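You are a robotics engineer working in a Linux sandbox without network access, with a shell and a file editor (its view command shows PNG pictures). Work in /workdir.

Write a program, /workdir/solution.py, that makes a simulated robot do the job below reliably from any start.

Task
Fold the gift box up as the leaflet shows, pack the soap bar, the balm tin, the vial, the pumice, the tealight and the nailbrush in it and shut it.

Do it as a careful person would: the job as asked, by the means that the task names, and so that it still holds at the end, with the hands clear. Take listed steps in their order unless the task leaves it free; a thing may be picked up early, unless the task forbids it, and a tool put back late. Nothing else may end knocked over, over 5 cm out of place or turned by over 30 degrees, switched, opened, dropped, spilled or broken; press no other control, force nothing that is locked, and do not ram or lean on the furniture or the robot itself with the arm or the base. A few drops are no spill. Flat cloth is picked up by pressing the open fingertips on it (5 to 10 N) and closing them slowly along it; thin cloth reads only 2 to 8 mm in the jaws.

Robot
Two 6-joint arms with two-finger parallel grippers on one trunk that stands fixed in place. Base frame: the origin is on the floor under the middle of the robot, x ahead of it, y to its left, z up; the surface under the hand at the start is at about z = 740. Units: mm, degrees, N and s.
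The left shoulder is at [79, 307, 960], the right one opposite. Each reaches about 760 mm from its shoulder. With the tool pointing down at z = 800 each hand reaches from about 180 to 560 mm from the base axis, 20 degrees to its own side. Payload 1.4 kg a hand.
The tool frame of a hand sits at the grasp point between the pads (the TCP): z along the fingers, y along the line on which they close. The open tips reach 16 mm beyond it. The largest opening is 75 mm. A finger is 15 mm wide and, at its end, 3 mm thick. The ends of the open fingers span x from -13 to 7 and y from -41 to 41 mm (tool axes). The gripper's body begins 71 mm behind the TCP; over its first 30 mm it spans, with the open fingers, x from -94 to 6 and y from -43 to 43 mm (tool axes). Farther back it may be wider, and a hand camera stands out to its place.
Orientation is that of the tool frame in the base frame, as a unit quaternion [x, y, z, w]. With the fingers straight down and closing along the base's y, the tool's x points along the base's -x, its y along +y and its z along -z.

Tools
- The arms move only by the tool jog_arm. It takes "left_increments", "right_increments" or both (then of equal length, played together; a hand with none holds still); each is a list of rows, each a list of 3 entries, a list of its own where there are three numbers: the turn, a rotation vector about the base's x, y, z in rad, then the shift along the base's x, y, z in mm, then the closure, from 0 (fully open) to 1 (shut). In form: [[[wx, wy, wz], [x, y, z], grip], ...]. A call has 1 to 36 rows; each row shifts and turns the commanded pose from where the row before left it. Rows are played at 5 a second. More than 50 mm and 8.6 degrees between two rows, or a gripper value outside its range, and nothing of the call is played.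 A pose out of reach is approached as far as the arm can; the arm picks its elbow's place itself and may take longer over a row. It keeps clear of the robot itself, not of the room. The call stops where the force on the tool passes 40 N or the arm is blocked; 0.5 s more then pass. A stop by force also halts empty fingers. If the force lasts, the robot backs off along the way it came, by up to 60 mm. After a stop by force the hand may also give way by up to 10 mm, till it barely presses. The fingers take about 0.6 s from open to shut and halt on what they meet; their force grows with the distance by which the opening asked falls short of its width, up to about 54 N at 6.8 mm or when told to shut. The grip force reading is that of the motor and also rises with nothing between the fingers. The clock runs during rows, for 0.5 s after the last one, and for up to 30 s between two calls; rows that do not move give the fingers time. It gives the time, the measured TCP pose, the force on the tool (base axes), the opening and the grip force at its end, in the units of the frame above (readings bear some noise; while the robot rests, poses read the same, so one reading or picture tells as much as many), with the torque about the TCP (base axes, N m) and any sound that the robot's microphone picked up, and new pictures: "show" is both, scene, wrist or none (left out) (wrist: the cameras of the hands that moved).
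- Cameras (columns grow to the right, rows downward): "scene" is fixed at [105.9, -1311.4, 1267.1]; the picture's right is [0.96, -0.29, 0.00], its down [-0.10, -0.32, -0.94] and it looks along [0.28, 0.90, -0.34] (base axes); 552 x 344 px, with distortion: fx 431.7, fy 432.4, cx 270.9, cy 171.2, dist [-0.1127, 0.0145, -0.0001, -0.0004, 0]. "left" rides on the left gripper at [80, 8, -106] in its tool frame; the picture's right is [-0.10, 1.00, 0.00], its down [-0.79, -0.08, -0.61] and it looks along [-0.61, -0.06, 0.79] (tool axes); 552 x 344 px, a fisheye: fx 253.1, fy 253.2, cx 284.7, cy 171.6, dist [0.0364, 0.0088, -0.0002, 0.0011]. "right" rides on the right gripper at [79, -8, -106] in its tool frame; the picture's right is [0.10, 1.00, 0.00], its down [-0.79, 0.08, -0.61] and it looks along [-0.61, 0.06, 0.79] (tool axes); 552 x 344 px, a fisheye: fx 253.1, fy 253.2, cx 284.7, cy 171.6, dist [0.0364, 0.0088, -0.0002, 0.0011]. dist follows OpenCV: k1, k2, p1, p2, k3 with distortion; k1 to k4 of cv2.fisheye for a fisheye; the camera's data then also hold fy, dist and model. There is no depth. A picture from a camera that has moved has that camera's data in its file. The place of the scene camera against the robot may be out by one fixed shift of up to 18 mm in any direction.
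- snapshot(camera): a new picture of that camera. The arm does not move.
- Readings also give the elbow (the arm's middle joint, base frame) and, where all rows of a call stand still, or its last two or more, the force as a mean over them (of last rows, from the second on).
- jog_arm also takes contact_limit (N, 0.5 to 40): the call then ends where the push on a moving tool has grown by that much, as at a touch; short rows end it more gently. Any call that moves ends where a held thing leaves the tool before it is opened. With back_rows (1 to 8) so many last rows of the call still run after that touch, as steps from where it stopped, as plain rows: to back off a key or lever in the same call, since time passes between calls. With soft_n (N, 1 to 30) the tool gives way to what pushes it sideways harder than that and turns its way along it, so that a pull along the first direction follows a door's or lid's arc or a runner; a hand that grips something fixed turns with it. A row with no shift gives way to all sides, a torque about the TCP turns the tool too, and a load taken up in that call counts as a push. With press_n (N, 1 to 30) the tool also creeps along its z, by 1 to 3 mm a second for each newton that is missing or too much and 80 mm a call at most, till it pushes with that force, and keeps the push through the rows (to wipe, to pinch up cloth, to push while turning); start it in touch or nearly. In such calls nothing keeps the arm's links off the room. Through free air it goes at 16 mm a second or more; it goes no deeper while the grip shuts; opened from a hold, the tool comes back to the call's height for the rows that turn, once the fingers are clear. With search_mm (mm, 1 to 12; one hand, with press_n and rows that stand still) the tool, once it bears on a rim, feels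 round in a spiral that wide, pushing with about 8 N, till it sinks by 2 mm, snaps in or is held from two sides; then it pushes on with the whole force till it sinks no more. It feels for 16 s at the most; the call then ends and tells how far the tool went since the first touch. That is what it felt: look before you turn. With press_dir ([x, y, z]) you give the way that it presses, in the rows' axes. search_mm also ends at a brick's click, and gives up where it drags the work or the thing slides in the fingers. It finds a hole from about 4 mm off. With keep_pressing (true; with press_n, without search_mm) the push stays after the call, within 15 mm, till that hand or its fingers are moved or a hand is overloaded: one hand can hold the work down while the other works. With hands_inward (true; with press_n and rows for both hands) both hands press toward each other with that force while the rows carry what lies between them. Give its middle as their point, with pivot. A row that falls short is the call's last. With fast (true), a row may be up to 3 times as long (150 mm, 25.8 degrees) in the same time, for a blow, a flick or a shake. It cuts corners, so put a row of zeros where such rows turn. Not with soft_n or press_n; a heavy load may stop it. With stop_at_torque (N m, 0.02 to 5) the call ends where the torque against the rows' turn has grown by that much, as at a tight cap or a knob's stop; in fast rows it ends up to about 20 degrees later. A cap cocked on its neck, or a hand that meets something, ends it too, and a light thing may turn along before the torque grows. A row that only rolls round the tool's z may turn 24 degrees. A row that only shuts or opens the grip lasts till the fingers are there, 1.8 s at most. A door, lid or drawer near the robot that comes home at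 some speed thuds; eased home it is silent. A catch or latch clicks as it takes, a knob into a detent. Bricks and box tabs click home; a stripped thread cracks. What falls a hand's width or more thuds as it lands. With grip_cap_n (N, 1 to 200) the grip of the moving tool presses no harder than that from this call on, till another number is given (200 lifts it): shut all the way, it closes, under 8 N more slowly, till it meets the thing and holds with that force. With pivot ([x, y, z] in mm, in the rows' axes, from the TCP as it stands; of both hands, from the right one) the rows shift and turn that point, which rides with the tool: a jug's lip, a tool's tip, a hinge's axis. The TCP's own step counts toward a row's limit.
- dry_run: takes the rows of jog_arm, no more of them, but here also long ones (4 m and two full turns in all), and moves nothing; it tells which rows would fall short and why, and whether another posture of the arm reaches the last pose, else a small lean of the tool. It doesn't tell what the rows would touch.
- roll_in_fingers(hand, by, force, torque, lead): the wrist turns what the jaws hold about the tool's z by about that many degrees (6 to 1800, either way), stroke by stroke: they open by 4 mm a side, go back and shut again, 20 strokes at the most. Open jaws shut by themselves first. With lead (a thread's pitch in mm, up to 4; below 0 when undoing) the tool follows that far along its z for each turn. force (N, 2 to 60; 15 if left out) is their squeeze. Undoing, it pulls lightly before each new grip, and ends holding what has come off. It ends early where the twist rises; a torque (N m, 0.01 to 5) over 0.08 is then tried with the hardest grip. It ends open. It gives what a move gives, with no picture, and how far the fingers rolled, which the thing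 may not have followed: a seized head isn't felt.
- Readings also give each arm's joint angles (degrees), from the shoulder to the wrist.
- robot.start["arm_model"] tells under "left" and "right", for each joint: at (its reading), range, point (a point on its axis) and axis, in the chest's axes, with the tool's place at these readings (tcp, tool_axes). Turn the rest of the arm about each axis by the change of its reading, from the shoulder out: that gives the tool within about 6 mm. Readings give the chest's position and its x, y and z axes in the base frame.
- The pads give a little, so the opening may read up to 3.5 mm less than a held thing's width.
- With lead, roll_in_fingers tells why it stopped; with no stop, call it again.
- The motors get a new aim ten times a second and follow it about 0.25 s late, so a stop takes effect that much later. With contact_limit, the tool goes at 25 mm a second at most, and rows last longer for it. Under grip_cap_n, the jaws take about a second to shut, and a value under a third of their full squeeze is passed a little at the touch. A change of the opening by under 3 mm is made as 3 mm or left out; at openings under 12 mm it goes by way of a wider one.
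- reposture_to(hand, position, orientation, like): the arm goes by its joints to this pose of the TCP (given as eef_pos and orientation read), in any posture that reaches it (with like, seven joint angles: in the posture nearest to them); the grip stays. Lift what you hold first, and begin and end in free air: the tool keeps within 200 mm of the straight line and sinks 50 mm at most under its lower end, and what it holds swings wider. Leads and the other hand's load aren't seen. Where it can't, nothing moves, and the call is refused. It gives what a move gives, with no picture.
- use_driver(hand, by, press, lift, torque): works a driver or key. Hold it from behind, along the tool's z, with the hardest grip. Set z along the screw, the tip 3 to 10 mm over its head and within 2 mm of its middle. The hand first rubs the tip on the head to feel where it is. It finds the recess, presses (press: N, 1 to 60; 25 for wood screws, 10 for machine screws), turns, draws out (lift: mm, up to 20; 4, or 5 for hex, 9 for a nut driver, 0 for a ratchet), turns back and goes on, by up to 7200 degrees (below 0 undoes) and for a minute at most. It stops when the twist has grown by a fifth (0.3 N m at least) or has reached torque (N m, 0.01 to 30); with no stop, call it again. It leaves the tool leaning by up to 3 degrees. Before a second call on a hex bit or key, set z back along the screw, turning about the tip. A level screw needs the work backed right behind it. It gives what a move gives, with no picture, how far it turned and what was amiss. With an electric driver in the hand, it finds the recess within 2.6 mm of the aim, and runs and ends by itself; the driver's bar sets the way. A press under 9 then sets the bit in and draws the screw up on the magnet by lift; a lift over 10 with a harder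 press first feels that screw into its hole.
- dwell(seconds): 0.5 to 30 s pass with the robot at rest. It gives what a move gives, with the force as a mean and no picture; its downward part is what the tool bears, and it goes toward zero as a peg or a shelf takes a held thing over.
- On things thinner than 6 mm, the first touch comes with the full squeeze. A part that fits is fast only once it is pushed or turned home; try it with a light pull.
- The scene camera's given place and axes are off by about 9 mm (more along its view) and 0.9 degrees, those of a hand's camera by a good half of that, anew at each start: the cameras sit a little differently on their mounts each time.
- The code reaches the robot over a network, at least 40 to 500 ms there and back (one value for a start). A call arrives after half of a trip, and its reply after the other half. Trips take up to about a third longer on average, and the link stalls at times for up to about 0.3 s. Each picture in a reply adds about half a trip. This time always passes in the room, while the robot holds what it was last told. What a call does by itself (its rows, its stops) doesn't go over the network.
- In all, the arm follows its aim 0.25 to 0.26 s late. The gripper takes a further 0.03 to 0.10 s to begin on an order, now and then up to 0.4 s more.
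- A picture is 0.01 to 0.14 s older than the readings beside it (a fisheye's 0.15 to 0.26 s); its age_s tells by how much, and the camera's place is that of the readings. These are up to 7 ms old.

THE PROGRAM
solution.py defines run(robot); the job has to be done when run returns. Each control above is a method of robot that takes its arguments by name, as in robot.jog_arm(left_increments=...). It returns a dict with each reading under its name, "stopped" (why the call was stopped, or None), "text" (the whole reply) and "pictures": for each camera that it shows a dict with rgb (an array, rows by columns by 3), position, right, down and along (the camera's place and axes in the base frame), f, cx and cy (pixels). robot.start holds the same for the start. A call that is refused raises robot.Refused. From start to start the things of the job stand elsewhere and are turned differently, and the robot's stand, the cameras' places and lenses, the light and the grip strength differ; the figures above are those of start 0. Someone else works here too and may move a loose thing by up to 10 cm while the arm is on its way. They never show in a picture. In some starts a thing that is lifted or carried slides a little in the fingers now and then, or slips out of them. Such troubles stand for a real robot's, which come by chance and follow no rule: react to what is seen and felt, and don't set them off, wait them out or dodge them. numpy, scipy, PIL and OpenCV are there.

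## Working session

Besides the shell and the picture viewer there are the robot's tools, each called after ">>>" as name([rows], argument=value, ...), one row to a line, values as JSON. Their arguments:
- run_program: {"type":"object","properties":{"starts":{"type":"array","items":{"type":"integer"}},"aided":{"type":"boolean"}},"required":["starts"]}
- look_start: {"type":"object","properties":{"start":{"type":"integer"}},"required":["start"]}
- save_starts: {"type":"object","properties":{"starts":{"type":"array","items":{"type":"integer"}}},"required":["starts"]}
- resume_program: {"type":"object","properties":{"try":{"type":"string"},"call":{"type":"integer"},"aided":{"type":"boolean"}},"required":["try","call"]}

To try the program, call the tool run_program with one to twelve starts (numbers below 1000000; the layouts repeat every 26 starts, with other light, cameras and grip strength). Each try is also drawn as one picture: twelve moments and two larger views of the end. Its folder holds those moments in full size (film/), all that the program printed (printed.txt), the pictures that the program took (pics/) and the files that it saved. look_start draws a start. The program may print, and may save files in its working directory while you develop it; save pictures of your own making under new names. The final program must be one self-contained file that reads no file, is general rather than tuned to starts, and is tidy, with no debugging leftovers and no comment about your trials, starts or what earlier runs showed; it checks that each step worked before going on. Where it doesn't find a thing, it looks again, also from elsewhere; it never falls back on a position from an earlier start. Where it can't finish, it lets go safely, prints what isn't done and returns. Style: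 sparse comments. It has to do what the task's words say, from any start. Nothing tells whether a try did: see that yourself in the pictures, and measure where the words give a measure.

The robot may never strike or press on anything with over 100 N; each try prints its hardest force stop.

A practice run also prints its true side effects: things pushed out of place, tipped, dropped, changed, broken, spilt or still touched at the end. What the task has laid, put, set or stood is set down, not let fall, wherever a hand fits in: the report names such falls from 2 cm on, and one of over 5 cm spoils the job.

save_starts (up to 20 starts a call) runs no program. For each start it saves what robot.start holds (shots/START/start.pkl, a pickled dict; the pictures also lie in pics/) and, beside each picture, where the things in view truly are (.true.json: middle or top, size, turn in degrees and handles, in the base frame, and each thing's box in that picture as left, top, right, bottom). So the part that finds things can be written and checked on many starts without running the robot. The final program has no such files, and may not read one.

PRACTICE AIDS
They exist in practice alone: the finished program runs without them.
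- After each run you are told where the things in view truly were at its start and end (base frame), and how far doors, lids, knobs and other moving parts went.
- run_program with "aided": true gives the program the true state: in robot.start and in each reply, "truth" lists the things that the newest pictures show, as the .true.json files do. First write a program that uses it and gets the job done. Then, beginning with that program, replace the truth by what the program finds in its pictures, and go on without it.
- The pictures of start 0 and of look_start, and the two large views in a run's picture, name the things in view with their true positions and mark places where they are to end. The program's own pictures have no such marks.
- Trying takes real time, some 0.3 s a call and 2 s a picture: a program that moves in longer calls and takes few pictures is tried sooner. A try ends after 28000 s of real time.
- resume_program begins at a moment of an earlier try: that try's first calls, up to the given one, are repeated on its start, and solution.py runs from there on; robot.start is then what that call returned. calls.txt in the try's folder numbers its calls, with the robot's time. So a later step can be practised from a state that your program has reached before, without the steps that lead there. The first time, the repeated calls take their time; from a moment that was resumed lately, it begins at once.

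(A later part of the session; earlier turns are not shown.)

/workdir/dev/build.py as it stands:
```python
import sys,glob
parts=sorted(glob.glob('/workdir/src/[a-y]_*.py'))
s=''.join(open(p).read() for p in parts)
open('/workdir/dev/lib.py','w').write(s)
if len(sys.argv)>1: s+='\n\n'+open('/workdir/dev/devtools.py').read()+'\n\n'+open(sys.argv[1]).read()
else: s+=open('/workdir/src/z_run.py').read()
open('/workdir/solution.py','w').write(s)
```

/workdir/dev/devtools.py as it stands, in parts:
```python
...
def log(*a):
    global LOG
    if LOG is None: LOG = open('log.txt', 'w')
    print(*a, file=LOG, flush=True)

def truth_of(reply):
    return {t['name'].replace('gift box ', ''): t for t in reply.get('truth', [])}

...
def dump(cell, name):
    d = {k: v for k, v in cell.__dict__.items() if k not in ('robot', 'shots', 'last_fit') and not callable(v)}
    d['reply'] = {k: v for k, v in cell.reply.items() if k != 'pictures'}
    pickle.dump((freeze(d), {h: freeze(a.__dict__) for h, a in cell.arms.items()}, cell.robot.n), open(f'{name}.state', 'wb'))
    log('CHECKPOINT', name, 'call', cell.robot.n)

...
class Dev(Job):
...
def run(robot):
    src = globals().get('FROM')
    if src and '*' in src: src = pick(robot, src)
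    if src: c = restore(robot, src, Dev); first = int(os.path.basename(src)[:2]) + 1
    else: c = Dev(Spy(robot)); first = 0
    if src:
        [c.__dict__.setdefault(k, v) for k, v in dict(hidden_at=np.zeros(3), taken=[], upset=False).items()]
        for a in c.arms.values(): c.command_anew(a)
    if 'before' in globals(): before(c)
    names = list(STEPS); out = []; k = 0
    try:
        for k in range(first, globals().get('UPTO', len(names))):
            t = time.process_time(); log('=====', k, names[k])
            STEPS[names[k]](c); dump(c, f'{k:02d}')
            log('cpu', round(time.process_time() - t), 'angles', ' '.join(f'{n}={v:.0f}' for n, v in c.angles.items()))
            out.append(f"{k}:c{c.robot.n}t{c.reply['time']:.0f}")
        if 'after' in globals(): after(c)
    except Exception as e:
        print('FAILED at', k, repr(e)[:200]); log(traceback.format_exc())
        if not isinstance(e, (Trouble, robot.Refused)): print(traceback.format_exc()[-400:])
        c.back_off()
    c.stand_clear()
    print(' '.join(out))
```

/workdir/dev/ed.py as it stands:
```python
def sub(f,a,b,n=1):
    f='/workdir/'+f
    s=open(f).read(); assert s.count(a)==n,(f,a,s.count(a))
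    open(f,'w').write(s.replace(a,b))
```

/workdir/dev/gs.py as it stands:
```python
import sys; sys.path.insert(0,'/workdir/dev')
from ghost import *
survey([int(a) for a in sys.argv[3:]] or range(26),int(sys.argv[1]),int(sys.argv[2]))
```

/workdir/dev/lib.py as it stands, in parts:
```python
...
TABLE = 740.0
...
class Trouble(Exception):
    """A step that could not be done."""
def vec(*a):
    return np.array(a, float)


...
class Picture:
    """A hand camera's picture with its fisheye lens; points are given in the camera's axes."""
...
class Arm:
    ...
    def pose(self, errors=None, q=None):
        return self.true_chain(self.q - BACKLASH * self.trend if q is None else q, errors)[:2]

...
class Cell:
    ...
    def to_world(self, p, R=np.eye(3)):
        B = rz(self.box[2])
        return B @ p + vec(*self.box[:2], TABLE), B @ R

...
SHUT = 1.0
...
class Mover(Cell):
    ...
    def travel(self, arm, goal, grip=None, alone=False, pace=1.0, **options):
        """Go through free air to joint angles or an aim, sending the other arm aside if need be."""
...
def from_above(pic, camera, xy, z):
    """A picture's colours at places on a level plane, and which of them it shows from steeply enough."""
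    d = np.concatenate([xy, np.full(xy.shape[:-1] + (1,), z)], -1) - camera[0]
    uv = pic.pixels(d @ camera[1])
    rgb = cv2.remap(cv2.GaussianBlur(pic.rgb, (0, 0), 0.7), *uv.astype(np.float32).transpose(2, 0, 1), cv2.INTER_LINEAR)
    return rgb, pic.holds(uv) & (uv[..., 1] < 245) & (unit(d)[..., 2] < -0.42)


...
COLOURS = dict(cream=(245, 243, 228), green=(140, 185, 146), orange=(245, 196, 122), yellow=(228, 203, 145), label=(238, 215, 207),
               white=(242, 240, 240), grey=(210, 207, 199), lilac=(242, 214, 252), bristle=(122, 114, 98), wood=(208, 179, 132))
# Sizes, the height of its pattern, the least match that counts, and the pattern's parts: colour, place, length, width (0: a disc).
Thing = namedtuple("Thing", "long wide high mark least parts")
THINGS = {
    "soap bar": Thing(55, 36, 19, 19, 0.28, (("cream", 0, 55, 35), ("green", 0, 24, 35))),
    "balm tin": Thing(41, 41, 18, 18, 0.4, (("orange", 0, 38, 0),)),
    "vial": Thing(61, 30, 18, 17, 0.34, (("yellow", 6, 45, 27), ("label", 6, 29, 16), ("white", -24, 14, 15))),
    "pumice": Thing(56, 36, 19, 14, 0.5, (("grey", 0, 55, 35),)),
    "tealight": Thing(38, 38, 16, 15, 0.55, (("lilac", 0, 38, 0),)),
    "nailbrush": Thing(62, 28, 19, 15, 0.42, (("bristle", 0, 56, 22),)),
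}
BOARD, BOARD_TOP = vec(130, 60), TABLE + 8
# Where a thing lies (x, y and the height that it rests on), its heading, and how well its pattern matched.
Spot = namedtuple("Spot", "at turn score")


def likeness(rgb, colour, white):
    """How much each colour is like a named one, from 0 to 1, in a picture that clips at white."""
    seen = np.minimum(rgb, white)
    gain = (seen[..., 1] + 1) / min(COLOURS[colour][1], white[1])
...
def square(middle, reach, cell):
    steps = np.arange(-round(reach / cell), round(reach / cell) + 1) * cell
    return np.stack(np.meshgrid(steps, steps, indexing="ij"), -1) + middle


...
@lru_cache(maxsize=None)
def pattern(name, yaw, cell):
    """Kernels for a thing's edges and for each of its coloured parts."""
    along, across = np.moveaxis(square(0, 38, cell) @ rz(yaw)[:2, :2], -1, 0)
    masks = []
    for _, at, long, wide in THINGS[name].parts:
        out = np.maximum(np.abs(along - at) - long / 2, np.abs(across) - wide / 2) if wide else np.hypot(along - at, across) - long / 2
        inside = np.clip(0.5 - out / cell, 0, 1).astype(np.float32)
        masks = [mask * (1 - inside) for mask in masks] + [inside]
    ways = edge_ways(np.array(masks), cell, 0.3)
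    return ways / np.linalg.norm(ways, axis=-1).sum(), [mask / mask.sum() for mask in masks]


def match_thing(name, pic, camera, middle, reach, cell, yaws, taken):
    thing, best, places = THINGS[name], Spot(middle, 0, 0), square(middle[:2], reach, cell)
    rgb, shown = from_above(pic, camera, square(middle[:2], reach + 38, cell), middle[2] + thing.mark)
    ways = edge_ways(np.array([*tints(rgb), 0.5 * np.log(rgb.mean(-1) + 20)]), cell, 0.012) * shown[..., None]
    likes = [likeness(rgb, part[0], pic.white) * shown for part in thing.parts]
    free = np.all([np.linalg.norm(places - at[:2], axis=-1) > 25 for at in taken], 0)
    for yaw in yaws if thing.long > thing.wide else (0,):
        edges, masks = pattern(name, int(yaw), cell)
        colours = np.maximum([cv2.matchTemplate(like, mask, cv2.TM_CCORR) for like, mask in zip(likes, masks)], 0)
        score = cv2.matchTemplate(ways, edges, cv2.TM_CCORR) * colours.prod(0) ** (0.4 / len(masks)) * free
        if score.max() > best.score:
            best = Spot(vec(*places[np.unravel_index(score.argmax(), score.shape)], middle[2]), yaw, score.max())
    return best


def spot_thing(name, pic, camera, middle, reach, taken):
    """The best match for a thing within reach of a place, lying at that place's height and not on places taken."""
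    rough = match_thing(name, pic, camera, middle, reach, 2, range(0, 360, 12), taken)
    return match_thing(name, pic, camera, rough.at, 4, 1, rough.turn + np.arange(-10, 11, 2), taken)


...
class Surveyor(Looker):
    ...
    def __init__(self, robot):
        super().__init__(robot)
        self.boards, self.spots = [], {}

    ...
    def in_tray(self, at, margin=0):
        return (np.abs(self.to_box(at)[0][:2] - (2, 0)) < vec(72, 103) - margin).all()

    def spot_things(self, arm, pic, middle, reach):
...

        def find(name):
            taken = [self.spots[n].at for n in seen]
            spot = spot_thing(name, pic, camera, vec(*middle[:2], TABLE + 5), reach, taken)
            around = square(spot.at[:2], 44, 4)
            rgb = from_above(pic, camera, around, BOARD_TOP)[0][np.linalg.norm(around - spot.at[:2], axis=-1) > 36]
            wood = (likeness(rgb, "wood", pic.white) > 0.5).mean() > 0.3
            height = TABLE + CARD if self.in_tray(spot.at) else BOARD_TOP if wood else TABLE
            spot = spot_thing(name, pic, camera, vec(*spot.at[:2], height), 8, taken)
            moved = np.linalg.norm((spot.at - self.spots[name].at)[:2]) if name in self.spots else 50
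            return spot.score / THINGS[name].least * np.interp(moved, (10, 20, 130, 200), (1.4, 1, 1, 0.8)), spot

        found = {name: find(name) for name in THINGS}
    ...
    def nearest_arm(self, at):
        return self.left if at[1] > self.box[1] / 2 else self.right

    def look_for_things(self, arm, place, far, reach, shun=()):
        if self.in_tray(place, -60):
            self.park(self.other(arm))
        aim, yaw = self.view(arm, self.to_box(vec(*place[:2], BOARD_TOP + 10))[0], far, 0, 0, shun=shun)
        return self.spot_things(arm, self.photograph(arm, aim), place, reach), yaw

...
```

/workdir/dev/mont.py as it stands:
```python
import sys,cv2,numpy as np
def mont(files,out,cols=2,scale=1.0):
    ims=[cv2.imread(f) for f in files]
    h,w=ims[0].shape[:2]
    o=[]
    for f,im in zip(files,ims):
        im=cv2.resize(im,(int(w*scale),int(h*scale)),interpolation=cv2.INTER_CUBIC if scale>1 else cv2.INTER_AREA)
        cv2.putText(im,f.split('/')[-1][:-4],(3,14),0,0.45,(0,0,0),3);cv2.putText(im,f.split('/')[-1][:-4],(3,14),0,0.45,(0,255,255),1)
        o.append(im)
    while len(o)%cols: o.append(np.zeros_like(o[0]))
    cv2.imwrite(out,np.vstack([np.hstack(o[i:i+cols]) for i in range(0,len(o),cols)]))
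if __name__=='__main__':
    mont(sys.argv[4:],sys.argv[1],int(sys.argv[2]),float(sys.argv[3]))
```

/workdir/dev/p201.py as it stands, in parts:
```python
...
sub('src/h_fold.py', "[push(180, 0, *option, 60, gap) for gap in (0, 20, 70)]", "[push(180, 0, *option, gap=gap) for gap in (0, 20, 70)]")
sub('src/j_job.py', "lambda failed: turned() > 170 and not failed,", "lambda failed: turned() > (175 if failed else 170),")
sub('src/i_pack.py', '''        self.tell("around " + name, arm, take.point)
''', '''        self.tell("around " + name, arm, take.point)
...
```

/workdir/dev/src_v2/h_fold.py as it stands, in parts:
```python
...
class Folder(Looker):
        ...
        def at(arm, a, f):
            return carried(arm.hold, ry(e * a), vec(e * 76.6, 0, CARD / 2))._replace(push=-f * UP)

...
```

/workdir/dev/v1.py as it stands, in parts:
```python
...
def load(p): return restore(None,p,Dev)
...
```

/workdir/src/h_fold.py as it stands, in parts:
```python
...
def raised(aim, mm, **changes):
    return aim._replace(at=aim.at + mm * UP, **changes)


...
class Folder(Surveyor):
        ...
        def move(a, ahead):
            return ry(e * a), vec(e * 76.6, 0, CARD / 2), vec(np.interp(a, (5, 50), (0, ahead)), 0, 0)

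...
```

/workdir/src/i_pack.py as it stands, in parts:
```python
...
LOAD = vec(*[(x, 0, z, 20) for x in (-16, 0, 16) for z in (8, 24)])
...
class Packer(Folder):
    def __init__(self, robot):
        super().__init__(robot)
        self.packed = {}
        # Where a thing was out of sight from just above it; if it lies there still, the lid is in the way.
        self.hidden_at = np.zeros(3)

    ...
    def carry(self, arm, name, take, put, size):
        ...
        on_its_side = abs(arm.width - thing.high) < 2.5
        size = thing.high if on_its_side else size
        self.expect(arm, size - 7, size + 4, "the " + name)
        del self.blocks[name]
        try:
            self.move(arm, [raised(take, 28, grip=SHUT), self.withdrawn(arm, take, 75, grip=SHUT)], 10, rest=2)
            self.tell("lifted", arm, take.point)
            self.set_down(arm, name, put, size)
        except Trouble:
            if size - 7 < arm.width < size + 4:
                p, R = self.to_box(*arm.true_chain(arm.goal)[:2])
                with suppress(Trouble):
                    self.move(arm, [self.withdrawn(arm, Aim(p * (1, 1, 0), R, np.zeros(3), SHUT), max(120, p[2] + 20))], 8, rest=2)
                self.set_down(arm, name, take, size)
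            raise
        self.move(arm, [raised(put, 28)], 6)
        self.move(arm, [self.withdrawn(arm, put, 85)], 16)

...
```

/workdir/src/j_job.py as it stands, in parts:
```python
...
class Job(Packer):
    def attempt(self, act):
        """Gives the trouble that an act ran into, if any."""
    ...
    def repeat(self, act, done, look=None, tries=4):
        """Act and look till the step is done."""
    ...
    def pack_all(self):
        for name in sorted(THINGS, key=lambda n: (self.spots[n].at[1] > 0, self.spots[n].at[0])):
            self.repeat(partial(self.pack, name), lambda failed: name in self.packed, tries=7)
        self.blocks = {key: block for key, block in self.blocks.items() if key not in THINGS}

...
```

```bash
cd /workdir/dev && cat > p202.py <<'EOF'
from ed import sub
sub('src/j_job.py', '''        for name in sorted(THINGS, key=lambda n: (self.spots[n].at[1] > 0, self.spots[n].at[0])):
            self.repeat(partial(self.pack, name), lambda failed: name in self.packed, tries=7)
''', '''        """A thing that gives trouble has a second turn after the others."""
        for name in 2 * sorted(THINGS, key=lambda n: (self.spots[n].at[1] > 0, self.spots[n].at[0])):
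            if name not in self.packed:
                with suppress(Trouble):
                    self.repeat(partial(self.pack, name), lambda failed: name in self.packed, tries=5)
        if len(self.packed) < len(THINGS):
            raise Trouble("not in the box: " + ", ".join(name for name in THINGS if name not in self.packed))
''')
EOF
python p202.py; cat > e85.py <<'EOF'
FROM='/workdir/runs/079_start350/08.state'
UPTO=9
def after(c):
    # tumble each thing off a side wall, then picture it
    offs={'nailbrush':6,'tealight':7,'pumice':5,'vial':5,'balm tin':8,'soap bar':6}
    class Dropped(Exception): pass
    def set_down(self,arm,name,aim,size):
        a=aim._replace(at=vec({'nailbrush':-45,'tealight':0,'pumice':40,'vial':-45,'balm tin':0,'soap bar':40}[name],arm.side*(106+offs[name]),3))
        arm.load=LOAD; self.travel(arm,raised(a,105,grip=SHUT),pace=0.6); arm.load=LOAD[:0]
        self.move(arm,[raised(a,105,grip=0.0)],rest=5,grip_cap_n=200)
        p,R=arm.pose(); self.spots[name]=self.spots[name]._replace(at=vec(*(p+R@aim.point)[:2],TABLE))
        raise Dropped
    Dev.set_down=set_down
    for name in offs:
        try:
            for k in range(4): c.attempt(partial(c.pack,name))
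        except Dropped:
            arm=c.nearest_arm(c.spots[name].at)
            c.attempt(lambda: c.look_for_things(arm,c.spots[name].at,260,150))
            t=truth_of(c.reply).get(name); log('DROPPED',name,c.robot.n,t); print(name,c.robot.n,t and {k:t[k] for k in ('centre','yaw','tilt') if k in t})
    for arm in c.arms.values():
        c.attempt(lambda: c.look_for_things(arm,c.to_world(vec(0,arm.side*150,0))[0],290,150))
    dump(c,'08d')
EOF
cd .. && python dev/build.py dev/e85.py
```

```text
(no output)
```

>>> resume_program(try="079_start350", call=397, aided=true)

```text
start 350: the program ran to its end; ended at 1189 s after 108 calls; force stops 0; side effects: gift soap was dropped, not set down; gift tealight was dropped, not set down; gift pumice was dropped, not set down; gift vial was dropped, not set down; gift balm was dropped, not set down; gift brush was dropped, not set down; picture: runs/085_start350/film.png
truly, at the start (base frame, mm): gift box middle [364.0, -45.0, 741.0], turned -79.0 degrees; soap bar middle [463.0, 321.0, 757.0], turned 134.0 degrees; gift box inside top [366.0, -44.0, 743.0], turned -79.0 degrees; balm tin middle [399.0, 266.0, 757.0], turned 120.0 degrees; vial middle [334.0, 211.0, 757.0], turned 127.0 degrees; pumice middle [417.0, -379.0, 757.0], turned 95.0 degrees; tealight middle [500.0, -360.0, 756.0], turned 103.0 degrees; nailbrush middle [583.0, -342.0, 757.0], turned 109.0 degrees; gift box left side middle [339.0, 84.0, 741.0], turned to 0.0 degrees (shut 90.0, open 0.0); gift box right side middle [389.0, -173.0, 741.0], turned to 0.0 degrees (shut 90.0, open 0.0); gift box right front ear middle [289.0, -193.0, 741.0], turned to -0.0 degrees (shut 90.0, open 0.0); gift box left front ear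 middle [238.0, 64.0, 741.0], turned to -0.0 degrees (shut 90.0, open 0.0); gift box left back ear middle [437.0, 103.0, 741.0], turned to 0.0 degrees (shut 90.0, open 0.0); gift box front wall middle [265.0, -64.0, 741.0], turned to -0.0 degrees (shut 90.0, open 0.0); gift box right back ear middle [488.0, -154.0, 741.0], turned to 0.0 degrees (shut 90.0, open 0.0); gift box wall top middle [237.0, -70.0, 741.0], turned to -0.0 degrees (shut 90.0, open 0.0)
truly, at the end (base frame, mm): gift box middle [330.0, 1.0, 741.0], turned -91.0 degrees; soap bar middle [374.0, 149.0, 755.0], turned -177.0 degrees; gift box inside top [332.0, 1.0, 743.0], turned -91.0 degrees; balm tin middle [262.0, 149.0, 759.0], turned 6.0 degrees; vial middle [290.0, 134.0, 749.0], turned -150.0 degrees; pumice middle [418.0, -189.0, 749.0], turned 143.0 degrees; tealight middle [326.0, -143.0, 748.0], turned 165.0 degrees; nailbrush middle [295.0, -263.0, 749.0], turned -179.0 degrees; soap board middle [399.0, 266.0, 744.0], turned 130.0 degrees; brush board middle [500.0, -360.0, 744.0], turned 103.0 degrees; yellow t-shirt middle [492.0, 531.0, 773.0], its own corners (two of the hem, then the upper outer ends) [[507.0, 575.0, 741.0], [512.0, 520.0, 741.0], [511.0, 432.0, 741.0], [441.0, 576.0, 741.0]], the middle of its top edge [490.0, 501.0, 797.0], 19% lying open; gift box left lid wing middle [490.0, 101.0, 833.0], turned to 87.2 degrees (shut 90.0, open 0.0); gift box right lid wing middle [486.0, -105.0, 833.0], turned to 86.3 degrees (shut 90.0, open 0.0); gift box left side middle [332.0, 108.0, 766.0], turned to 88.9 degrees (shut 90.0, open 0.0); gift box right side middle [328.0, -106.0, 766.0], turned to 88.9 degrees (shut 90.0, open 0.0); gift box left back ear middle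 [405.0, 79.0, 766.0], turned to 90.2 degrees (shut 90.0, open 0.0)
truly, parts that move: gift box left side turns from 90 (shut) to 0 (open) degrees: 0 at the start, 0 to 88.9 on the way, 88.9 at the end; gift box right side turns from 90 (shut) to 0 (open) degrees: 0 at the start, 0 to 88.9 on the way, 88.9 at the end; gift box right front ear turns from 90 (shut) to 0 (open) degrees: -0 at the start, -0 to 89.6 on the way, 89.6 at the end; gift box left front ear turns from 90 (shut) to 0 (open) degrees: -0 at the start, -0 to 89.6 on the way, 89.6 at the end; gift box left back ear turns from 90 (shut) to 0 (open) degrees: 0 at the start, 0 to 90.2 on the way, 90.2 at the end; gift box front wall turns from 90 (shut) to 0 (open) degrees: -0 at the start, -0 to 89.5 on the way, 89.5 at the end; gift box right back ear turns from 90 (shut) to 0 (open) degrees: 0 at the start, 0 to 90 on the way, 90 at the end; gift box wall top turns from 90 (shut) to 0 (open) degrees: -0 at the start, -0 to 82.3 on the way, 82.3 at the end
nailbrush 415 {'centre': [295.0, -263.0, 749.0], 'yaw': -179.0, 'tilt': 180}
tealight 433 {'centre': [326.0, -143.0, 748.0], 'yaw': 165.0, 'tilt': 180}
pumice 448 {'centre': [418.0, -189.0, 749.0], 'yaw': 143.0, 'tilt': 0}
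vial 464 {'centre': [289.0, 135.0, 749.0], 'yaw': -151.0, 'tilt': 180}
balm tin 482 {'centre': [262.0, 149.0, 759.0], 'yaw': 6.0, 'tilt': 40}
soap bar 497 {'centre': [374.0, 149.0, 755.0], 'yaw': -177.0, 'tilt': 169}
```

```bash
cd /workdir && grep -E "spotted|DROPPED|TROUBLE" runs/085_start350/log.txt | grep -B1 DROPPED | grep spotted | cut -c1-200; tail -4 runs/085_start350/log.txt | cut -c1-220; ls runs/085_start350/*s.jpg | tail -12 | tr '\n' ' '; python dev/mont.py tmp/m.png 2 1.2 runs/085_start350/saw0415s.jpg runs/085_start350/saw0464s.jpg $(ls runs/085_start350/*s.jpg | tail -2)
```

```text
 spotted 415 right  | not soap0.05 balm0.14 vial0.11 pumi0.18 teal0.15 nail0.24
 spotted 433 right  | not soap0.08 balm0.02 vial0.10 pumi0.33 teal0.46 nail0.26
 spotted 448 right pumi[425,-193,740 142 0.84]d7,-4 | not soap0.06 balm0.02 vial0.08 teal0.54 nail0.25
 spotted 464 left balm[405,264,748 0 0.53]d6,-2 | not soap0.08 vial0.29 pumi0.25 teal0.13 nail0.27
 spotted 482 left  | not soap0.08 balm0.34 vial0.32 pumi0.23 teal0.17 nail0.27
 spotted 497 left pumi[383,147,748 2 0.84]d-35,336 | not soap0.09 balm0.17 vial0.17 teal0.24 nail0.28
DROPPED soap bar 497 {'name': 'soap bar', 'centre': [374.0, 149.0, 755.0], 'size': [55.0, 36.0, 19.0], 'yaw': -177.0, 'tilt': 169, 'foot_top_z': [740.0, 770.0]}
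 spotted 500 left pumi[383,148,748 2 0.71]d-35,337 balm[268,151,740 0 0.71]d6,2 | not soap0.08 vial0.29 teal0.17 nail0.27
 spotted 504 right teal[333,-147,740 0 0.67]d7,-4 | not soap0.09 balm0.17 vial0.17 pumi0.53 nail0.27
CHECKPOINT 08d call 504
runs/085_start350/saw0448s.jpg runs/085_start350/saw0452s.jpg runs/085_start350/saw0455s.jpg runs/085_start350/saw0464s.jpg runs/085_start350/saw0467s.jpg runs/085_start350/saw0470s.jpg runs/085_start350/saw0482s.jpg runs/085_start350/saw0485s.jpg runs/085_start350/saw0488s.jpg runs/085_start350/saw0497s.jpg runs/085_start350/saw0500s.jpg runs/085_start350/saw0504s.jpg 
```

View /workdir/tmp/m.png

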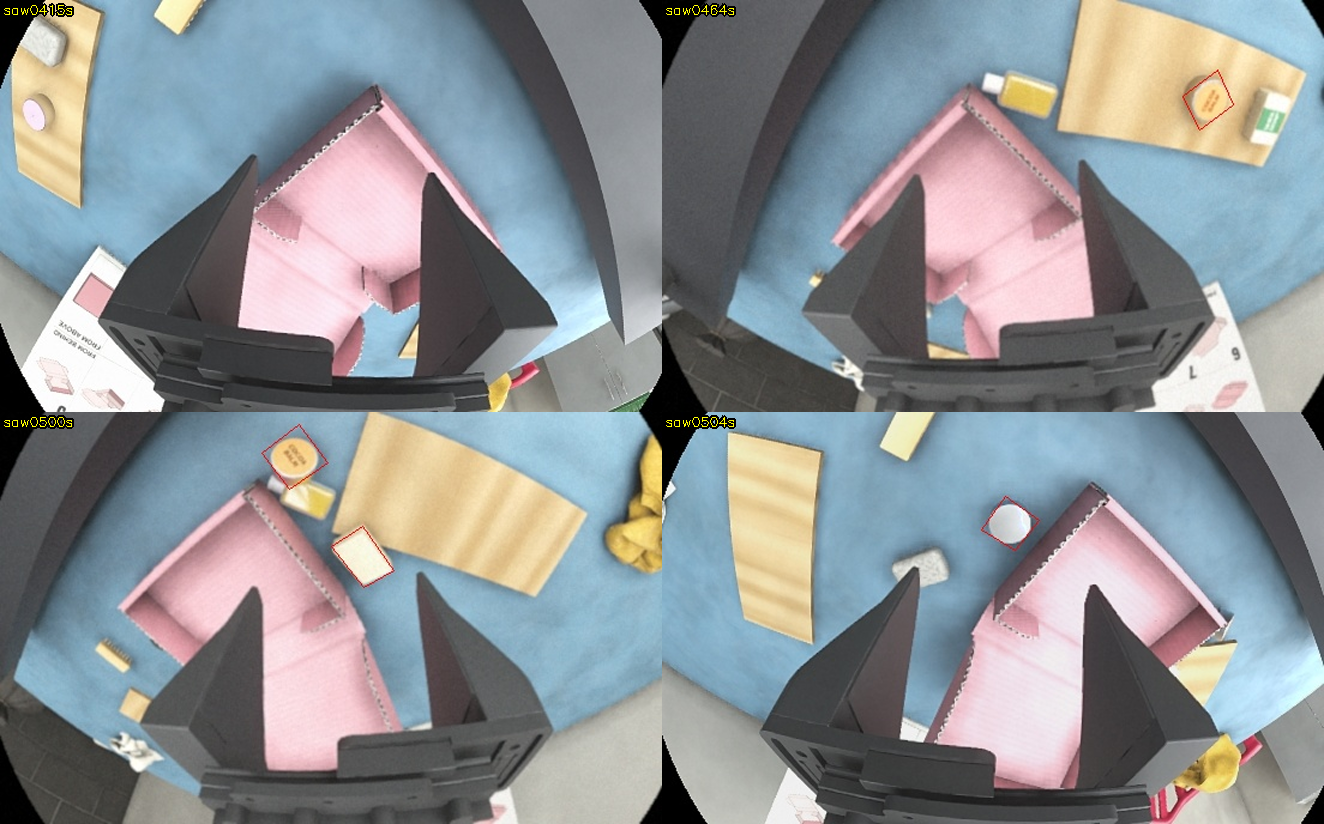

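```bash
cd /workdir/dev && cat > p203.py <<'EOF'
from ed import sub
f='src/g_survey.py'
sub(f, '''# Sizes, the height of its pattern, the least match that counts, and the pattern's parts: colour, place, length, width (0: a disc).
Thing = namedtuple("Thing", "long wide high mark least parts")
THINGS = {
    "soap bar": Thing(55, 36, 19, 19, 0.28, (("cream", 0, 55, 35), ("green", 0, 24, 35))),
    "balm tin": Thing(41, 41, 18, 18, 0.4, (("orange", 0, 38, 0),)),
    "vial": Thing(61, 30, 18, 17, 0.34, (("yellow", 6, 45, 27), ("label", 6, 29, 16), ("white", -24, 14, 15))),
    "pumice": Thing(56, 36, 19, 14, 0.5, (("grey", 0, 55, 35),)),
    "tealight": Thing(38, 38, 16, 15, 0.55, (("lilac", 0, 38, 0),)),
    "nailbrush": Thing(62, 28, 19, 15, 0.42, (("bristle", 0, 56, 22),)),
}
''', '''# Sizes, the height of its pattern, the least match that counts, and the pattern's parts: colour, place, length, width (0: a disc).
Thing = namedtuple("Thing", "long wide high mark least parts")
THINGS = {
    "soap bar": Thing(55, 36, 19, 19, 0.28, (("cream", 0, 55, 35), ("green", 0, 24, 35))),
    "balm tin": Thing(41, 41, 18, 18, 0.4, (("orange", 0, 38, 0),)),
    "vial": Thing(61, 30, 18, 17, 0.34, (("yellow", 6, 45, 27), ("label", 6, 29, 16), ("white", -24, 14, 15))),
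    "pumice": Thing(56, 36, 19, 14, 0.5, (("grey", 0, 55, 35),)),
    "tealight": Thing(38, 38, 16, 15, 0.55, (("lilac", 0, 38, 0),)),
    "nailbrush": Thing(62, 28, 19, 15, 0.42, (("bristle", 0, 56, 22),)),
}
UPSIDE_DOWN = {name: THINGS[name]._replace(mark=THINGS[name].high - 1, least=least, parts=parts) for name, least, parts in (
    ("soap bar", 0.52, (("cream", 0, 55, 35),)),
    ("balm tin", 0.52, (("grey", 0, 40, 0),)),
    ("vial", 0.42, (("yellow", 6, 45, 27), ("white", -24, 14, 15))),
    ("tealight", 0.52, (("silver", 0, 38, 0),)),
    ("nailbrush", 0.5, (("yellow", 0, 62, 27),)),
)}
''')
sub(f, "wood=(208, 179, 132))", "wood=(208, 179, 132),\n               silver=(215, 218, 225))")
sub(f, "def pattern(name, yaw, cell):", "def pattern(parts, yaw, cell):")
sub(f, "for _, at, long, wide in THINGS[name].parts:", "for _, at, long, wide in parts:")
sub(f, '''def match_thing(name, pic, camera, middle, reach, cell, yaws, taken):
    thing, best, places = THINGS[name], Spot(middle, 0, 0), square(middle[:2], reach, cell)''',
'''def match_thing(thing, pic, camera, middle, reach, cell, yaws, taken):
    best, places = Spot(middle, 0, 0), square(middle[:2], reach, cell)''')
sub(f, "pattern(name, int(yaw), cell)", "pattern(thing.parts, int(yaw), cell)")
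sub(f, "def spot_thing(name, pic,", "def spot_thing(thing, pic,")
sub(f, "rough = match_thing(name,", "rough = match_thing(thing,")
sub(f, "return match_thing(name,", "return match_thing(thing,")
sub(f, "self.boards, self.spots = [], {}", "self.boards, self.spots, self.packed, self.handled = [], {}, {}, set()")
sub(f, '''        def find(name):
            taken = [self.spots[n].at for n in seen]
            spot = spot_thing(name, pic,''', '''        def find_as(name, thing):
            taken = [self.spots[n].at for n in seen]
            spot = spot_thing(thing, pic,''')
sub(f, "spot = spot_thing(name, pic, camera, vec(*spot.at[:2], height), 8, taken)", "spot = spot_thing(thing, pic, camera, vec(*spot.at[:2], height), 8, taken)")
sub(f, '''            return spot.score / THINGS[name].least * np.interp(moved, (10, 20, 130, 200), (1.4, 1, 1, 0.8)), spot
''', '''            likely = np.interp(moved, (10, 20, 130, 200), (1.4, 1, 1, 0.8)) * (name not in self.packed or self.in_tray(spot.at))
            return likely * spot.score / thing.least, spot

        def find(name):
            """A thing that the hand has lost may have turned over."""
            faces = [THINGS[name]] + ([UPSIDE_DOWN[name]] if name in self.lost and name in UPSIDE_DOWN else [])
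            return max((find_as(name, thing) for thing in faces), key=lambda f: f[0])
''')
sub(f, "self.packed, self.handled =", "self.packed, self.lost =")
f='src/i_pack.py'
sub(f, "        self.packed = {}\n", "")
sub(f, '''        except Trouble:
            if size - 7 < arm.width < size + 4:
''', '''        except Trouble:
            self.lost.add(name)
            if size - 7 < arm.width < size + 4:
''')
sub('dev/devtools.py', "dict(hidden_at=np.zeros(3), taken=[], upset=False)", "dict(hidden_at=np.zeros(3), taken=[], upset=False, lost=set())")
EOF
python p203.py && cd .. && python dev/build.py && cat > dev/t70.py <<'EOF'
import sys,glob,pickle; sys.path.insert(0,'/workdir/dev')
from lib import *
def pic_of(fr):
    p=Picture.__new__(Picture); p.__dict__.update(fr[1]); p.rgb=p.rgb.astype(np.float32); return p
for f in sorted(glob.glob(sys.argv[1]+'/saw*s.pkl')):
    fr,cam,box,T,tb,spots=pickle.load(open(f,'rb')); pic=pic_of(fr); off=(box-tb)[:2] if tb is not None else np.zeros(2)
    out=[]
    for n,t in T.items():
        if t.get('tilt',0)>150 and n in UPSIDE_DOWN:
            at=vec(*(t['centre'][:2]+off),t['centre'][2]-THINGS[n].high/2)
            s=spot_thing(UPSIDE_DOWN[n],pic,cam,at,20,[]); rgb,sh=from_above(pic,cam,square(at[:2],6,2),at[2]+17)
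            out.append(f"{n[:4]} {s.score:.2f} d{np.round((s.at-at)[:2])} rgb{np.round(rgb.mean((0,1)))} sh{sh.mean():.1f}")
    if out: print(f[-12:],' | '.join(out))
EOF
OMP_NUM_THREADS=1 python dev/t70.py runs/085_start350
```

```text
saw0415s.pkl nail 0.19 d[-2.  1.] rgb[102.  98.  75.] sh0.1
saw0418s.pkl nail 0.00 d[0. 0.] rgb[0. 0. 0.] sh0.0
saw0421s.pkl nail 0.00 d[ 24. -18.] rgb[0. 0. 0.] sh0.0
saw0433s.pkl teal 0.89 d[-2. -2.] rgb[188. 192. 194.] sh1.0 | nail 0.00 d[22.  2.] rgb[0. 0. 0.] sh0.0
saw0436s.pkl teal 0.03 d[  7. -18.] rgb[60. 61. 63.] sh0.0 | nail 0.00 d[22. -4.] rgb[0. 0. 0.] sh0.0
saw0439s.pkl teal 0.36 d[ 0. -2.] rgb[195. 192. 197.] sh0.3 | nail 0.05 d[ -5. -21.] rgb[48. 52. 55.] sh1.0
saw0448s.pkl teal 0.56 d[-2. -2.] rgb[274. 274. 274.] sh1.0 | nail 0.00 d[-6. 20.] rgb[0. 0. 0.] sh0.0
saw0452s.pkl teal 0.04 d[-11. -14.] rgb[227. 165. 175.] sh1.0 | nail 0.00 d[-20.  20.] rgb[230. 222. 175.] sh0.0
saw0455s.pkl teal 0.00 d[0. 0.] rgb[82. 83. 83.] sh0.0 | nail 0.00 d[0. 0.] rgb[112. 113. 114.] sh0.0
saw0464s.pkl vial 0.64 d[-1.  1.] rgb[226. 196.  89.] sh1.0 | teal 0.02 d[ 13. -13.] rgb[78. 73. 74.] sh1.0 | nail 0.14 d[-22.  12.] rgb[87. 87. 87.] sh1.0
saw0467s.pkl vial 0.51 d[2. 3.] rgb[227. 206. 129.] sh1.0 | teal 0.00 d[22.  8.] rgb[189. 138. 146.] sh0.0 | nail 0.00 d[0. 0.] rgb[0. 0. 0.] sh0.0
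saw0470s.pkl vial 0.04 d[-23.   4.] rgb[62. 59. 59.] sh1.0 | teal 0.00 d[0. 0.] rgb[82. 83. 83.] sh0.0 | nail 0.00 d[0. 0.] rgb[88. 85. 80.] sh0.0
saw0482s.pkl vial 0.43 d[1. 0.] rgb[236. 213. 131.] sh1.0 | teal 0.12 d[ 1. -1.] rgb[232. 176. 184.] sh1.0 | nail 0.56 d[-3.  2.] rgb[244. 236. 184.] sh1.0
saw0485s.pkl vial 0.00 d[0. 0.] rgb[0. 0. 0.] sh0.0 | teal 0.00 d[0. 0.] rgb[0. 0. 0.] sh0.0 | nail 0.00 d[0. 0.] rgb[0. 0. 0.] sh0.0
saw0488s.pkl vial 0.30 d[4. 5.] rgb[226. 200. 141.] sh1.0 | teal 0.00 d[0. 0.] rgb[232. 165. 176.] sh0.0 | nail 0.00 d[0. 0.] rgb[238. 226. 187.] sh0.0
saw0497s.pkl soap 0.85 d[-1. -1.] rgb[230. 223. 223.] sh1.0 | vial 0.14 d[17. 10.] rgb[38. 37. 35.] sh0.0 | teal 0.05 d[-16.  -4.] rgb[229. 170. 181.] sh1.0 | nail 0.52 d[-2.  0.] rgb[230. 222. 181.] sh1.0
saw0500s.pkl soap 0.77 d[-1.  1.] rgb[249. 247. 225.] sh1.0 | vial 0.44 d[0. 3.] rgb[245. 235. 201.] sh1.0 | teal 0.04 d[6. 7.] rgb[226. 177. 184.] sh1.0 | nail 0.56 d[-1.  3.] rgb[252. 235. 183.] sh1.0
saw0504s.pkl soap 0.08 d[-6. 11.] rgb[73. 73. 74.] sh1.0 | vial 0.10 d[-20.  21.] rgb[164. 105. 114.] sh1.0 | teal 0.91 d[-2. -3.] rgb[214. 218. 220.] sh1.0 | nail 0.33 d[-2. -3.] rgb[240. 239. 190.] sh1.0
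```

```bash
cd /workdir/dev && python - <<'EOF'
from ed import sub
f='src/g_survey.py'
sub(f, "silver=(215, 218, 225))", "silver=(220, 222, 226), honey=(230, 205, 120), maple=(245, 234, 184))")
sub(f, '''("vial", 0.42, (("yellow", 6,''', '''("vial", 0.42, (("honey", 6,''')
sub(f, '''("nailbrush", 0.5, (("yellow", 0, 62, 27),))''', '''("nailbrush", 0.56, (("maple", 0, 62, 27),))''')
sub(f, '''("balm tin", 0.52, (("grey", 0, 40, 0),))''', '''("balm tin", 0.52, (("silver", 0, 40, 0),))''')
EOF
cat > e86.py <<'EOF'
FROM='/workdir/runs/079_start350/08.state'
def before(c):
    offs={'nailbrush':(-10,7),'tealight':(0,7),'pumice':(20,-6),'vial':(-20,6),'balm tin':(10,7),'soap bar':(0,5)}
    orig=Dev.set_down
    def set_down(self,arm,name,aim,size):
        if name not in offs: return orig(self,arm,name,aim,size)
        u,d=offs.pop(name)
        a=aim._replace(at=vec(u,arm.side*(106+d),3))
        arm.load=LOAD; self.travel(arm,raised(a,100,grip=SHUT),pace=0.6); arm.load=LOAD[:0]
        self.move(arm,[raised(a,100,grip=0.0)],rest=5,grip_cap_n=200)
        p,R=arm.pose(); self.spots[name]=self.spots[name]._replace(at=vec(*(p+R@aim.point)[:2],TABLE))
        raise Trouble('DROPPED '+name)
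    Dev.set_down=set_down
    sp=Dev.spotted
    def spotted(self,arm,pic,found,seen):
        sp(self,arm,pic,found,seen); T=truth_of(self.reply)
        log('   tilts',{k[:4]:(t['centre'],t['tilt']) for k,t in T.items() if k in self.lost and k not in self.packed})
    Dev.spotted=spotted
EOF
cd .. && python dev/build.py dev/e86.py && OMP_NUM_THREADS=1 python dev/t70.py runs/085_start350 | grep -E "0464|0482|0500|0504" ; (OMP_NUM_THREADS=1 python dev/gs.py 10 10 0 3 7 9 12 13 > tmp/g1.txt 2>&1; cut -c1-200 tmp/g1.txt)
```

```text
saw0464s.pkl vial 0.70 d[-1.  1.] rgb[226. 196.  89.] sh1.0 | teal 0.01 d[ 13. -13.] rgb[78. 73. 74.] sh1.0 | nail 0.17 d[-22.  12.] rgb[87. 87. 87.] sh1.0
saw0482s.pkl vial 0.45 d[1. 0.] rgb[236. 213. 131.] sh1.0 | teal 0.12 d[ 1. -1.] rgb[232. 176. 184.] sh1.0 | nail 0.66 d[-3.  1.] rgb[244. 236. 184.] sh1.0
saw0500s.pkl soap 0.77 d[-1.  1.] rgb[249. 247. 225.] sh1.0 | vial 0.42 d[0. 3.] rgb[245. 235. 201.] sh1.0 | teal 0.04 d[5. 7.] rgb[226. 177. 184.] sh1.0 | nail 0.64 d[-1.  2.] rgb[252. 235. 183.] sh1.0
saw0504s.pkl soap 0.08 d[-6. 11.] rgb[73. 73. 74.] sh1.0 | vial 0.07 d[-20.  21.] rgb[164. 105. 114.] sh1.0 | teal 0.91 d[-2. -3.] rgb[214. 218. 220.] sh1.0 | nail 0.41 d[-2. -4.] rgb[240. 239. 190.] sh1.0
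Traceback (most recent call last):
  File "/workdir/dev/gs.py", line 3, in <module>
    survey([int(a) for a in sys.argv[3:]] or range(26),int(sys.argv[1]),int(sys.argv[2]))
    ~~~~~~^^^^^^^^^^^^^^^^^^^^^^^^^^^^^^^^^^^^^^^^^^^^^^^^^^^^^^^^^^^^^^^^^^^^^^^^^^^^^^^
  File "/workdir/dev/ghost.py", line 54, in survey
    if first<=k<=last: c.notes=c.notes+[f'|{k}']; t1=time.time(); f(c); c.notes=c.notes+[f'({time.time()-t1:.0f}s)']*(time.time()-t1>20)
                                                                  ~^^^
  File "/workdir/dev/lib.py", line 2360, in shut
    self.repeat(act, lambda failed: turned() > (175 if failed else 170), partial(self.look_at_lid, back=35, lid=35, flap=15), 5)
    ~~~~~~~~~~~^^^^^^^^^^^^^^^^^^^^^^^^^^^^^^^^^^^^^^^^^^^^^^^^^^^^^^^^^^^^^^^^^^^^^^^^^^^^^^^^^^^^^^^^^^^^^^^^^^^^^^^^^^^^^^^^^
  File "/workdir/dev/lib.py", line 2255, in repeat
    trouble = self.attempt(act)
  File "/workdir/dev/lib.py", line 2245, in attempt
    act()
    ~~~^^
  File "/workdir/dev/lib.py", line 2358, in act
    self.where_room(340, self.with_either(Job.shut_lid), self.look_at_lid, 4)
    ~~~~~~~~~~~~~~~^^^^^^^^^^^^^^^^^^^^^^^^^^^^^^^^^^^^^^^^^^^^^^^^^^^^^^^^^^
  File "/workdir/dev/lib.py", line 2280, in where_room
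    step, moved = self.make_room(x, steps, enough, slack)
                  ~~~~~~~~~~~~~~^^^^^^^^^^^^^^^^^^^^^^^^^
  File "/workdir/dev/lib.py", line 1674, in make_room
    first, tried, best = next(free, self.box), [], (-np.inf, None, None)
                         ~~~~^^^^^^^^^^^^^^^^
  File "/workdir/dev/lib.py", line 1673, in <genexpr>
    free = (box for box in grid if self.box_gap(box) > 6 and self.box_way(box))
                                   ~~~~~~~~~~~~^^^^^
  File "/workdir/dev/lib.py", line 1647, in box_gap
    return min(gap_to_blocks(balls, lying), gap_to_blocks(balls[P[:, 2] > TABLE + 10], [TRUNK]), P[:, 0].min() - 110)
                                            ~~~~~~~~~~~~~^^^^^^^^^^^^^^^^^^^^^^^^^^^^^^^^^^^^^^
  File "/workdir/dev/lib.py", line 787, in gap_to_blocks
    gap = min(gap, (np.hypot(np.maximum(out, 0), np.maximum(over, 0)) + np.minimum(np.maximum(out, over), 0) - balls[:, 3]).min())
                   ~~~~~~~~~~~~~~~~~~~~~~~~~~~~~~~~~~~~~~~~~~~~~~~~~~~~~~~~~~~~~~~~~~~~~~~~~~~~~~~~~~~~~~~~~~~~~~~~~~~~~~~~~~~~^^
ValueError: zero-size array to reduction operation minimum which has no identity
```

>>> resume_program(try="079_start350", call=397, aided=true)

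```text
start 350: the program ran to its end; ended at 3545 s after 1095 calls; force stops 0; side effects: gift balm on the floor; picture: runs/086_start350/film.png
truly, at the start (base frame, mm): gift box middle [364.0, -45.0, 741.0], turned -79.0 degrees; soap bar middle [463.0, 321.0, 757.0], turned 134.0 degrees; gift box inside top [366.0, -44.0, 743.0], turned -79.0 degrees; balm tin middle [399.0, 266.0, 757.0], turned 120.0 degrees; vial middle [334.0, 211.0, 757.0], turned 127.0 degrees; pumice middle [417.0, -379.0, 757.0], turned 95.0 degrees; tealight middle [500.0, -360.0, 756.0], turned 103.0 degrees; nailbrush middle [583.0, -342.0, 757.0], turned 109.0 degrees; gift box left side middle [339.0, 84.0, 741.0], turned to 0.0 degrees (shut 90.0, open 0.0); gift box right side middle [389.0, -173.0, 741.0], turned to 0.0 degrees (shut 90.0, open 0.0); gift box right front ear middle [289.0, -193.0, 741.0], turned to -0.0 degrees (shut 90.0, open 0.0); gift box left front ear middle [238.0, 64.0, 741.0], turned to -0.0 degrees (shut 90.0, open 0.0); gift box left back ear middle [437.0, 103.0, 741.0], turned to 0.0 degrees (shut 90.0, open 0.0); gift box front wall middle [265.0, -64.0, 741.0], turned to -0.0 degrees (shut 90.0, open 0.0); gift box right back ear middle [488.0, -154.0, 741.0], turned to 0.0 degrees (shut 90.0, open 0.0); gift box wall top middle [237.0, -70.0, 741.0], turned to -0.0 degrees (shut 90.0, open 0.0)
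truly, at the end (base frame, mm): gift box middle [330.0, 1.0, 741.0], turned -91.0 degrees; soap bar middle [301.0, 6.0, 752.0], turned 178.0 degrees; gift box inside top [332.0, 1.0, 743.0], turned -91.0 degrees; vial middle [306.0, 63.0, 758.0], turned 179.0 degrees; pumice middle [363.0, -4.0, 752.0], turned -1.0 degrees; tealight middle [292.0, -58.0, 751.0], turned -135.0 degrees; nailbrush middle [365.0, -65.0, 756.0], turned 179.0 degrees; soap board middle [399.0, 266.0, 744.0], turned 130.0 degrees; brush board middle [500.0, -360.0, 744.0], turned 103.0 degrees; yellow t-shirt middle [492.0, 531.0, 773.0], its own corners (two of the hem, then the upper outer ends) [[507.0, 575.0, 741.0], [512.0, 520.0, 741.0], [511.0, 432.0, 741.0], [441.0, 576.0, 741.0]], the middle of its top edge [490.0, 501.0, 797.0], 19% lying open; gift box left lid wing middle [490.0, 101.0, 834.0], turned to 87.2 degrees (shut 90.0, open 0.0); gift box right lid wing middle [486.0, -105.0, 834.0], turned to 86.3 degrees (shut 90.0, open 0.0); gift box left side middle [333.0, 108.0, 766.0], turned to 88.9 degrees (shut 90.0, open 0.0); gift box right side middle [328.0, -106.0, 766.0], turned to 88.9 degrees (shut 90.0, open 0.0); gift box left back ear middle [405.0, 79.0, 766.0], turned to 90.2 degrees (shut 90.0, open 0.0); gift box right back ear middle [402.0, -80.0, 766.0], turned to 90.0 degrees (shut 90.0, open 0.0)
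truly, parts that move: gift box left side turns from 90 (shut) to 0 (open) degrees: 0 at the start, 0 to 88.9 on the way, 88.9 at the end; gift box right side turns from 90 (shut) to 0 (open) degrees: 0 at the start, 0 to 88.9 on the way, 88.9 at the end; gift box right front ear turns from 90 (shut) to 0 (open) degrees: -0 at the start, -0 to 89.6 on the way, 89.6 at the end; gift box left front ear turns from 90 (shut) to 0 (open) degrees: -0 at the start, -0 to 89.6 on the way, 89.6 at the end; gift box left back ear turns from 90 (shut) to 0 (open) degrees: 0 at the start, 0 to 90.2 on the way, 90.2 at the end; gift box front wall turns from 90 (shut) to 0 (open) degrees: -0 at the start, -0 to 89.5 on the way, 89.5 at the end; gift box right back ear turns from 90 (shut) to 0 (open) degrees: 0 at the start, 0 to 90 on the way, 90 at the end; gift box wall top turns from 90 (shut) to 0 (open) degrees: -0 at the start, -0 to 82.3 on the way, 82.3 at the end
  c413 TROUBLE DROPPED pumice
  c456 TROUBLE DROPPED tealight
  c501 TROUBLE DROPPED nailbrush
  c594 TROUBLE not to be found: nailbrush
  c651 TROUBLE DROPPED vial
  c700 TROUBLE DROPPED balm tin
  c793 TROUBLE not to be found: balm tin
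  c887 TROUBLE not to be found: balm tin
  c981 TROUBLE not to be found: balm tin
  c1075 TROUBLE not to be found: balm tin
  c1095 TROUBLE DROPPED soap bar
  c1265 TROUBLE not to be found: balm tin
  c1393 TROUBLE not to be found: balm tin
  c1487 TROUBLE not to be found: balm tin
FAILED at 9 Trouble('not in the box: balm tin')
```

```bash
cd /workdir; grep -vE "tilts \{\}" runs/086_start350/log.txt | sed -E 's/ t[0-9]+ c/ c/' | awk '/DROPPED nailbrush/,/DROPPED vial/' | grep -E "TROUBLE|tilts .*nail|nail\[|^around|^gripped|^down|plan" | cut -c1-150 | uniq | head -50; echo; sed -E 's/ t[0-9]+ c/ c/' runs/086_start350/log.txt | awk '/DROPPED vial/,/DROPPED balm/' | grep -E "TROUBLE|tilts .*vial|vial\[|^around|^gripped|^down|plan" | cut -c1-150 | uniq | head -24
```

```text
TROUBLE DROPPED nailbrush c501 
   tilts {'nail': ([322.0, -149.0, 753.0], 107)}
TROUBLE not to be found: nailbrush c594 
   tilts {'nail': ([322.0, -149.0, 753.0], 107)}
 spotted 610 right teal[298,-60,743 0 0.89]d6,-3 pumi[369,-6,743 0 0.72]d6,-2 nail[325,-147,740 40 0.56]d3,2 | not soap0.06 balm0.08 vial0.11
   tilts {'nail': ([322.0, -149.0, 753.0], 107)}
 spotted 613 right teal[299,-59,743 0 0.80]d7,-2 nail[329,-152,740 38 0.53]d7,-3 | not soap0.05 balm0.04 vial0.11 pumi0.24
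   tilts {'nail': ([322.0, -149.0, 753.0], 107)}
 plan right [28, -56, 3] None 9
 spotted 616 right nail[323,-160,740 36 0.35]d1,-11 | not soap0.04 balm0.03 vial0.15 pumi0.14 teal0.07
   tilts {'nail': ([322.0, -149.0, 753.0], 107)}
around nailbrush c621 r tip[-11,-159,-1] lag[-1,-1,-1] P[-0.3,-0.2,1.1] w51.8 
gripped c622 r tip[-11,-159,-1] lag[-1,-1,-1] P[-0.9,-0.9,2.3] w18.5 
down c629 r tip[23,-60,1] lag[-4,-4,-2] P[0.7,0.2,-1.9] w18.5 
   tilts {'nail': ([364.0, -64.0, 756.0], 107)}
 spotted 638 right pumi[370,-7,743 0 0.70]d7,-3 teal[300,-60,743 0 0.68]d8,-3 nail[370,-69,743 0 0.45]d6,-5 | not soap0.04 balm0.06 vial0.16
   tilts {'nail': ([364.0, -64.0, 756.0], 107)}
 plan left [-23, 56, 3] None 12
around vial c647 l tip[3,211,7] lag[-1,-0,-1] P[0.0,0.2,0.7] w54.0 
gripped c648 l tip[3,211,6] lag[-1,0,-2] P[-0.2,0.2,1.6] w29.6 
TROUBLE DROPPED vial c651 

TROUBLE DROPPED vial c651 
   tilts {'vial': ([321.0, 166.0, 763.0], 90)}
 spotted 660 left pumi[372,-6,743 -2 0.65]d9,-2 vial[331,162,748 318 0.50]d10,-4 | not soap0.06 balm0.19 teal0.12 nail0.28
   tilts {'vial': ([321.0, 166.0, 763.0], 90)}
 plan left [-23, 56, 3] None 8
 spotted 663 left vial[336,166,748 332 0.38]d15,-0 | not soap0.06 balm0.16 pumi0.15 teal0.14 nail0.11
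   tilts {'vial': ([321.0, 166.0, 763.0], 90)}
 spotted 666 left balm[409,264,748 0 0.72]d10,-2 vial[335,166,748 330 0.48]d14,-0 | not soap0.05 pumi0.14 teal0.15 nail0.33
   tilts {'vial': ([321.0, 166.0, 763.0], 90)}
 plan left [-23, 56, 3] None 12
 spotted 669 left vial[336,166,748 332 0.37]d15,-0 | not soap0.06 balm0.17 pumi0.15 teal0.15 nail0.12
   tilts {'vial': ([321.0, 166.0, 763.0], 90)}
around vial c671 l tip[-7,165,7] lag[-0,-0,-1] P[-0.2,0.1,1.2] w53.6 
gripped c672 l tip[-9,166,6] lag[-2,0,-2] P[-0.1,0.5,2.5] w17.8 
down c679 l tip[-25,59,1] lag[-2,3,-2] P[-0.3,0.2,0.7] w17.8 
 spotted 685 left teal[299,-59,743 0 0.90]d7,-1 pumi[371,-5,743 -2 0.80]d8,-1 nail[372,-60,743 0 0.50]d7,4 vial[314,60,743 -4 0.26]d8,-3 | not soap0.0
   tilts {'vial': ([306.0, 63.0, 758.0], 90)}
 plan left [39, 56, 3] None 10
around balm tin c696 l tip[65,266,7] lag[-1,0,-1] P[-0.0,0.1,0.4] w64.8 box[330.0,1.0,-1.0] 
gripped c697 l tip[64,267,6] lag[-2,1,-2] P[-0.1,0.1,1.3] w39.6 
TROUBLE DROPPED balm tin c700 
```

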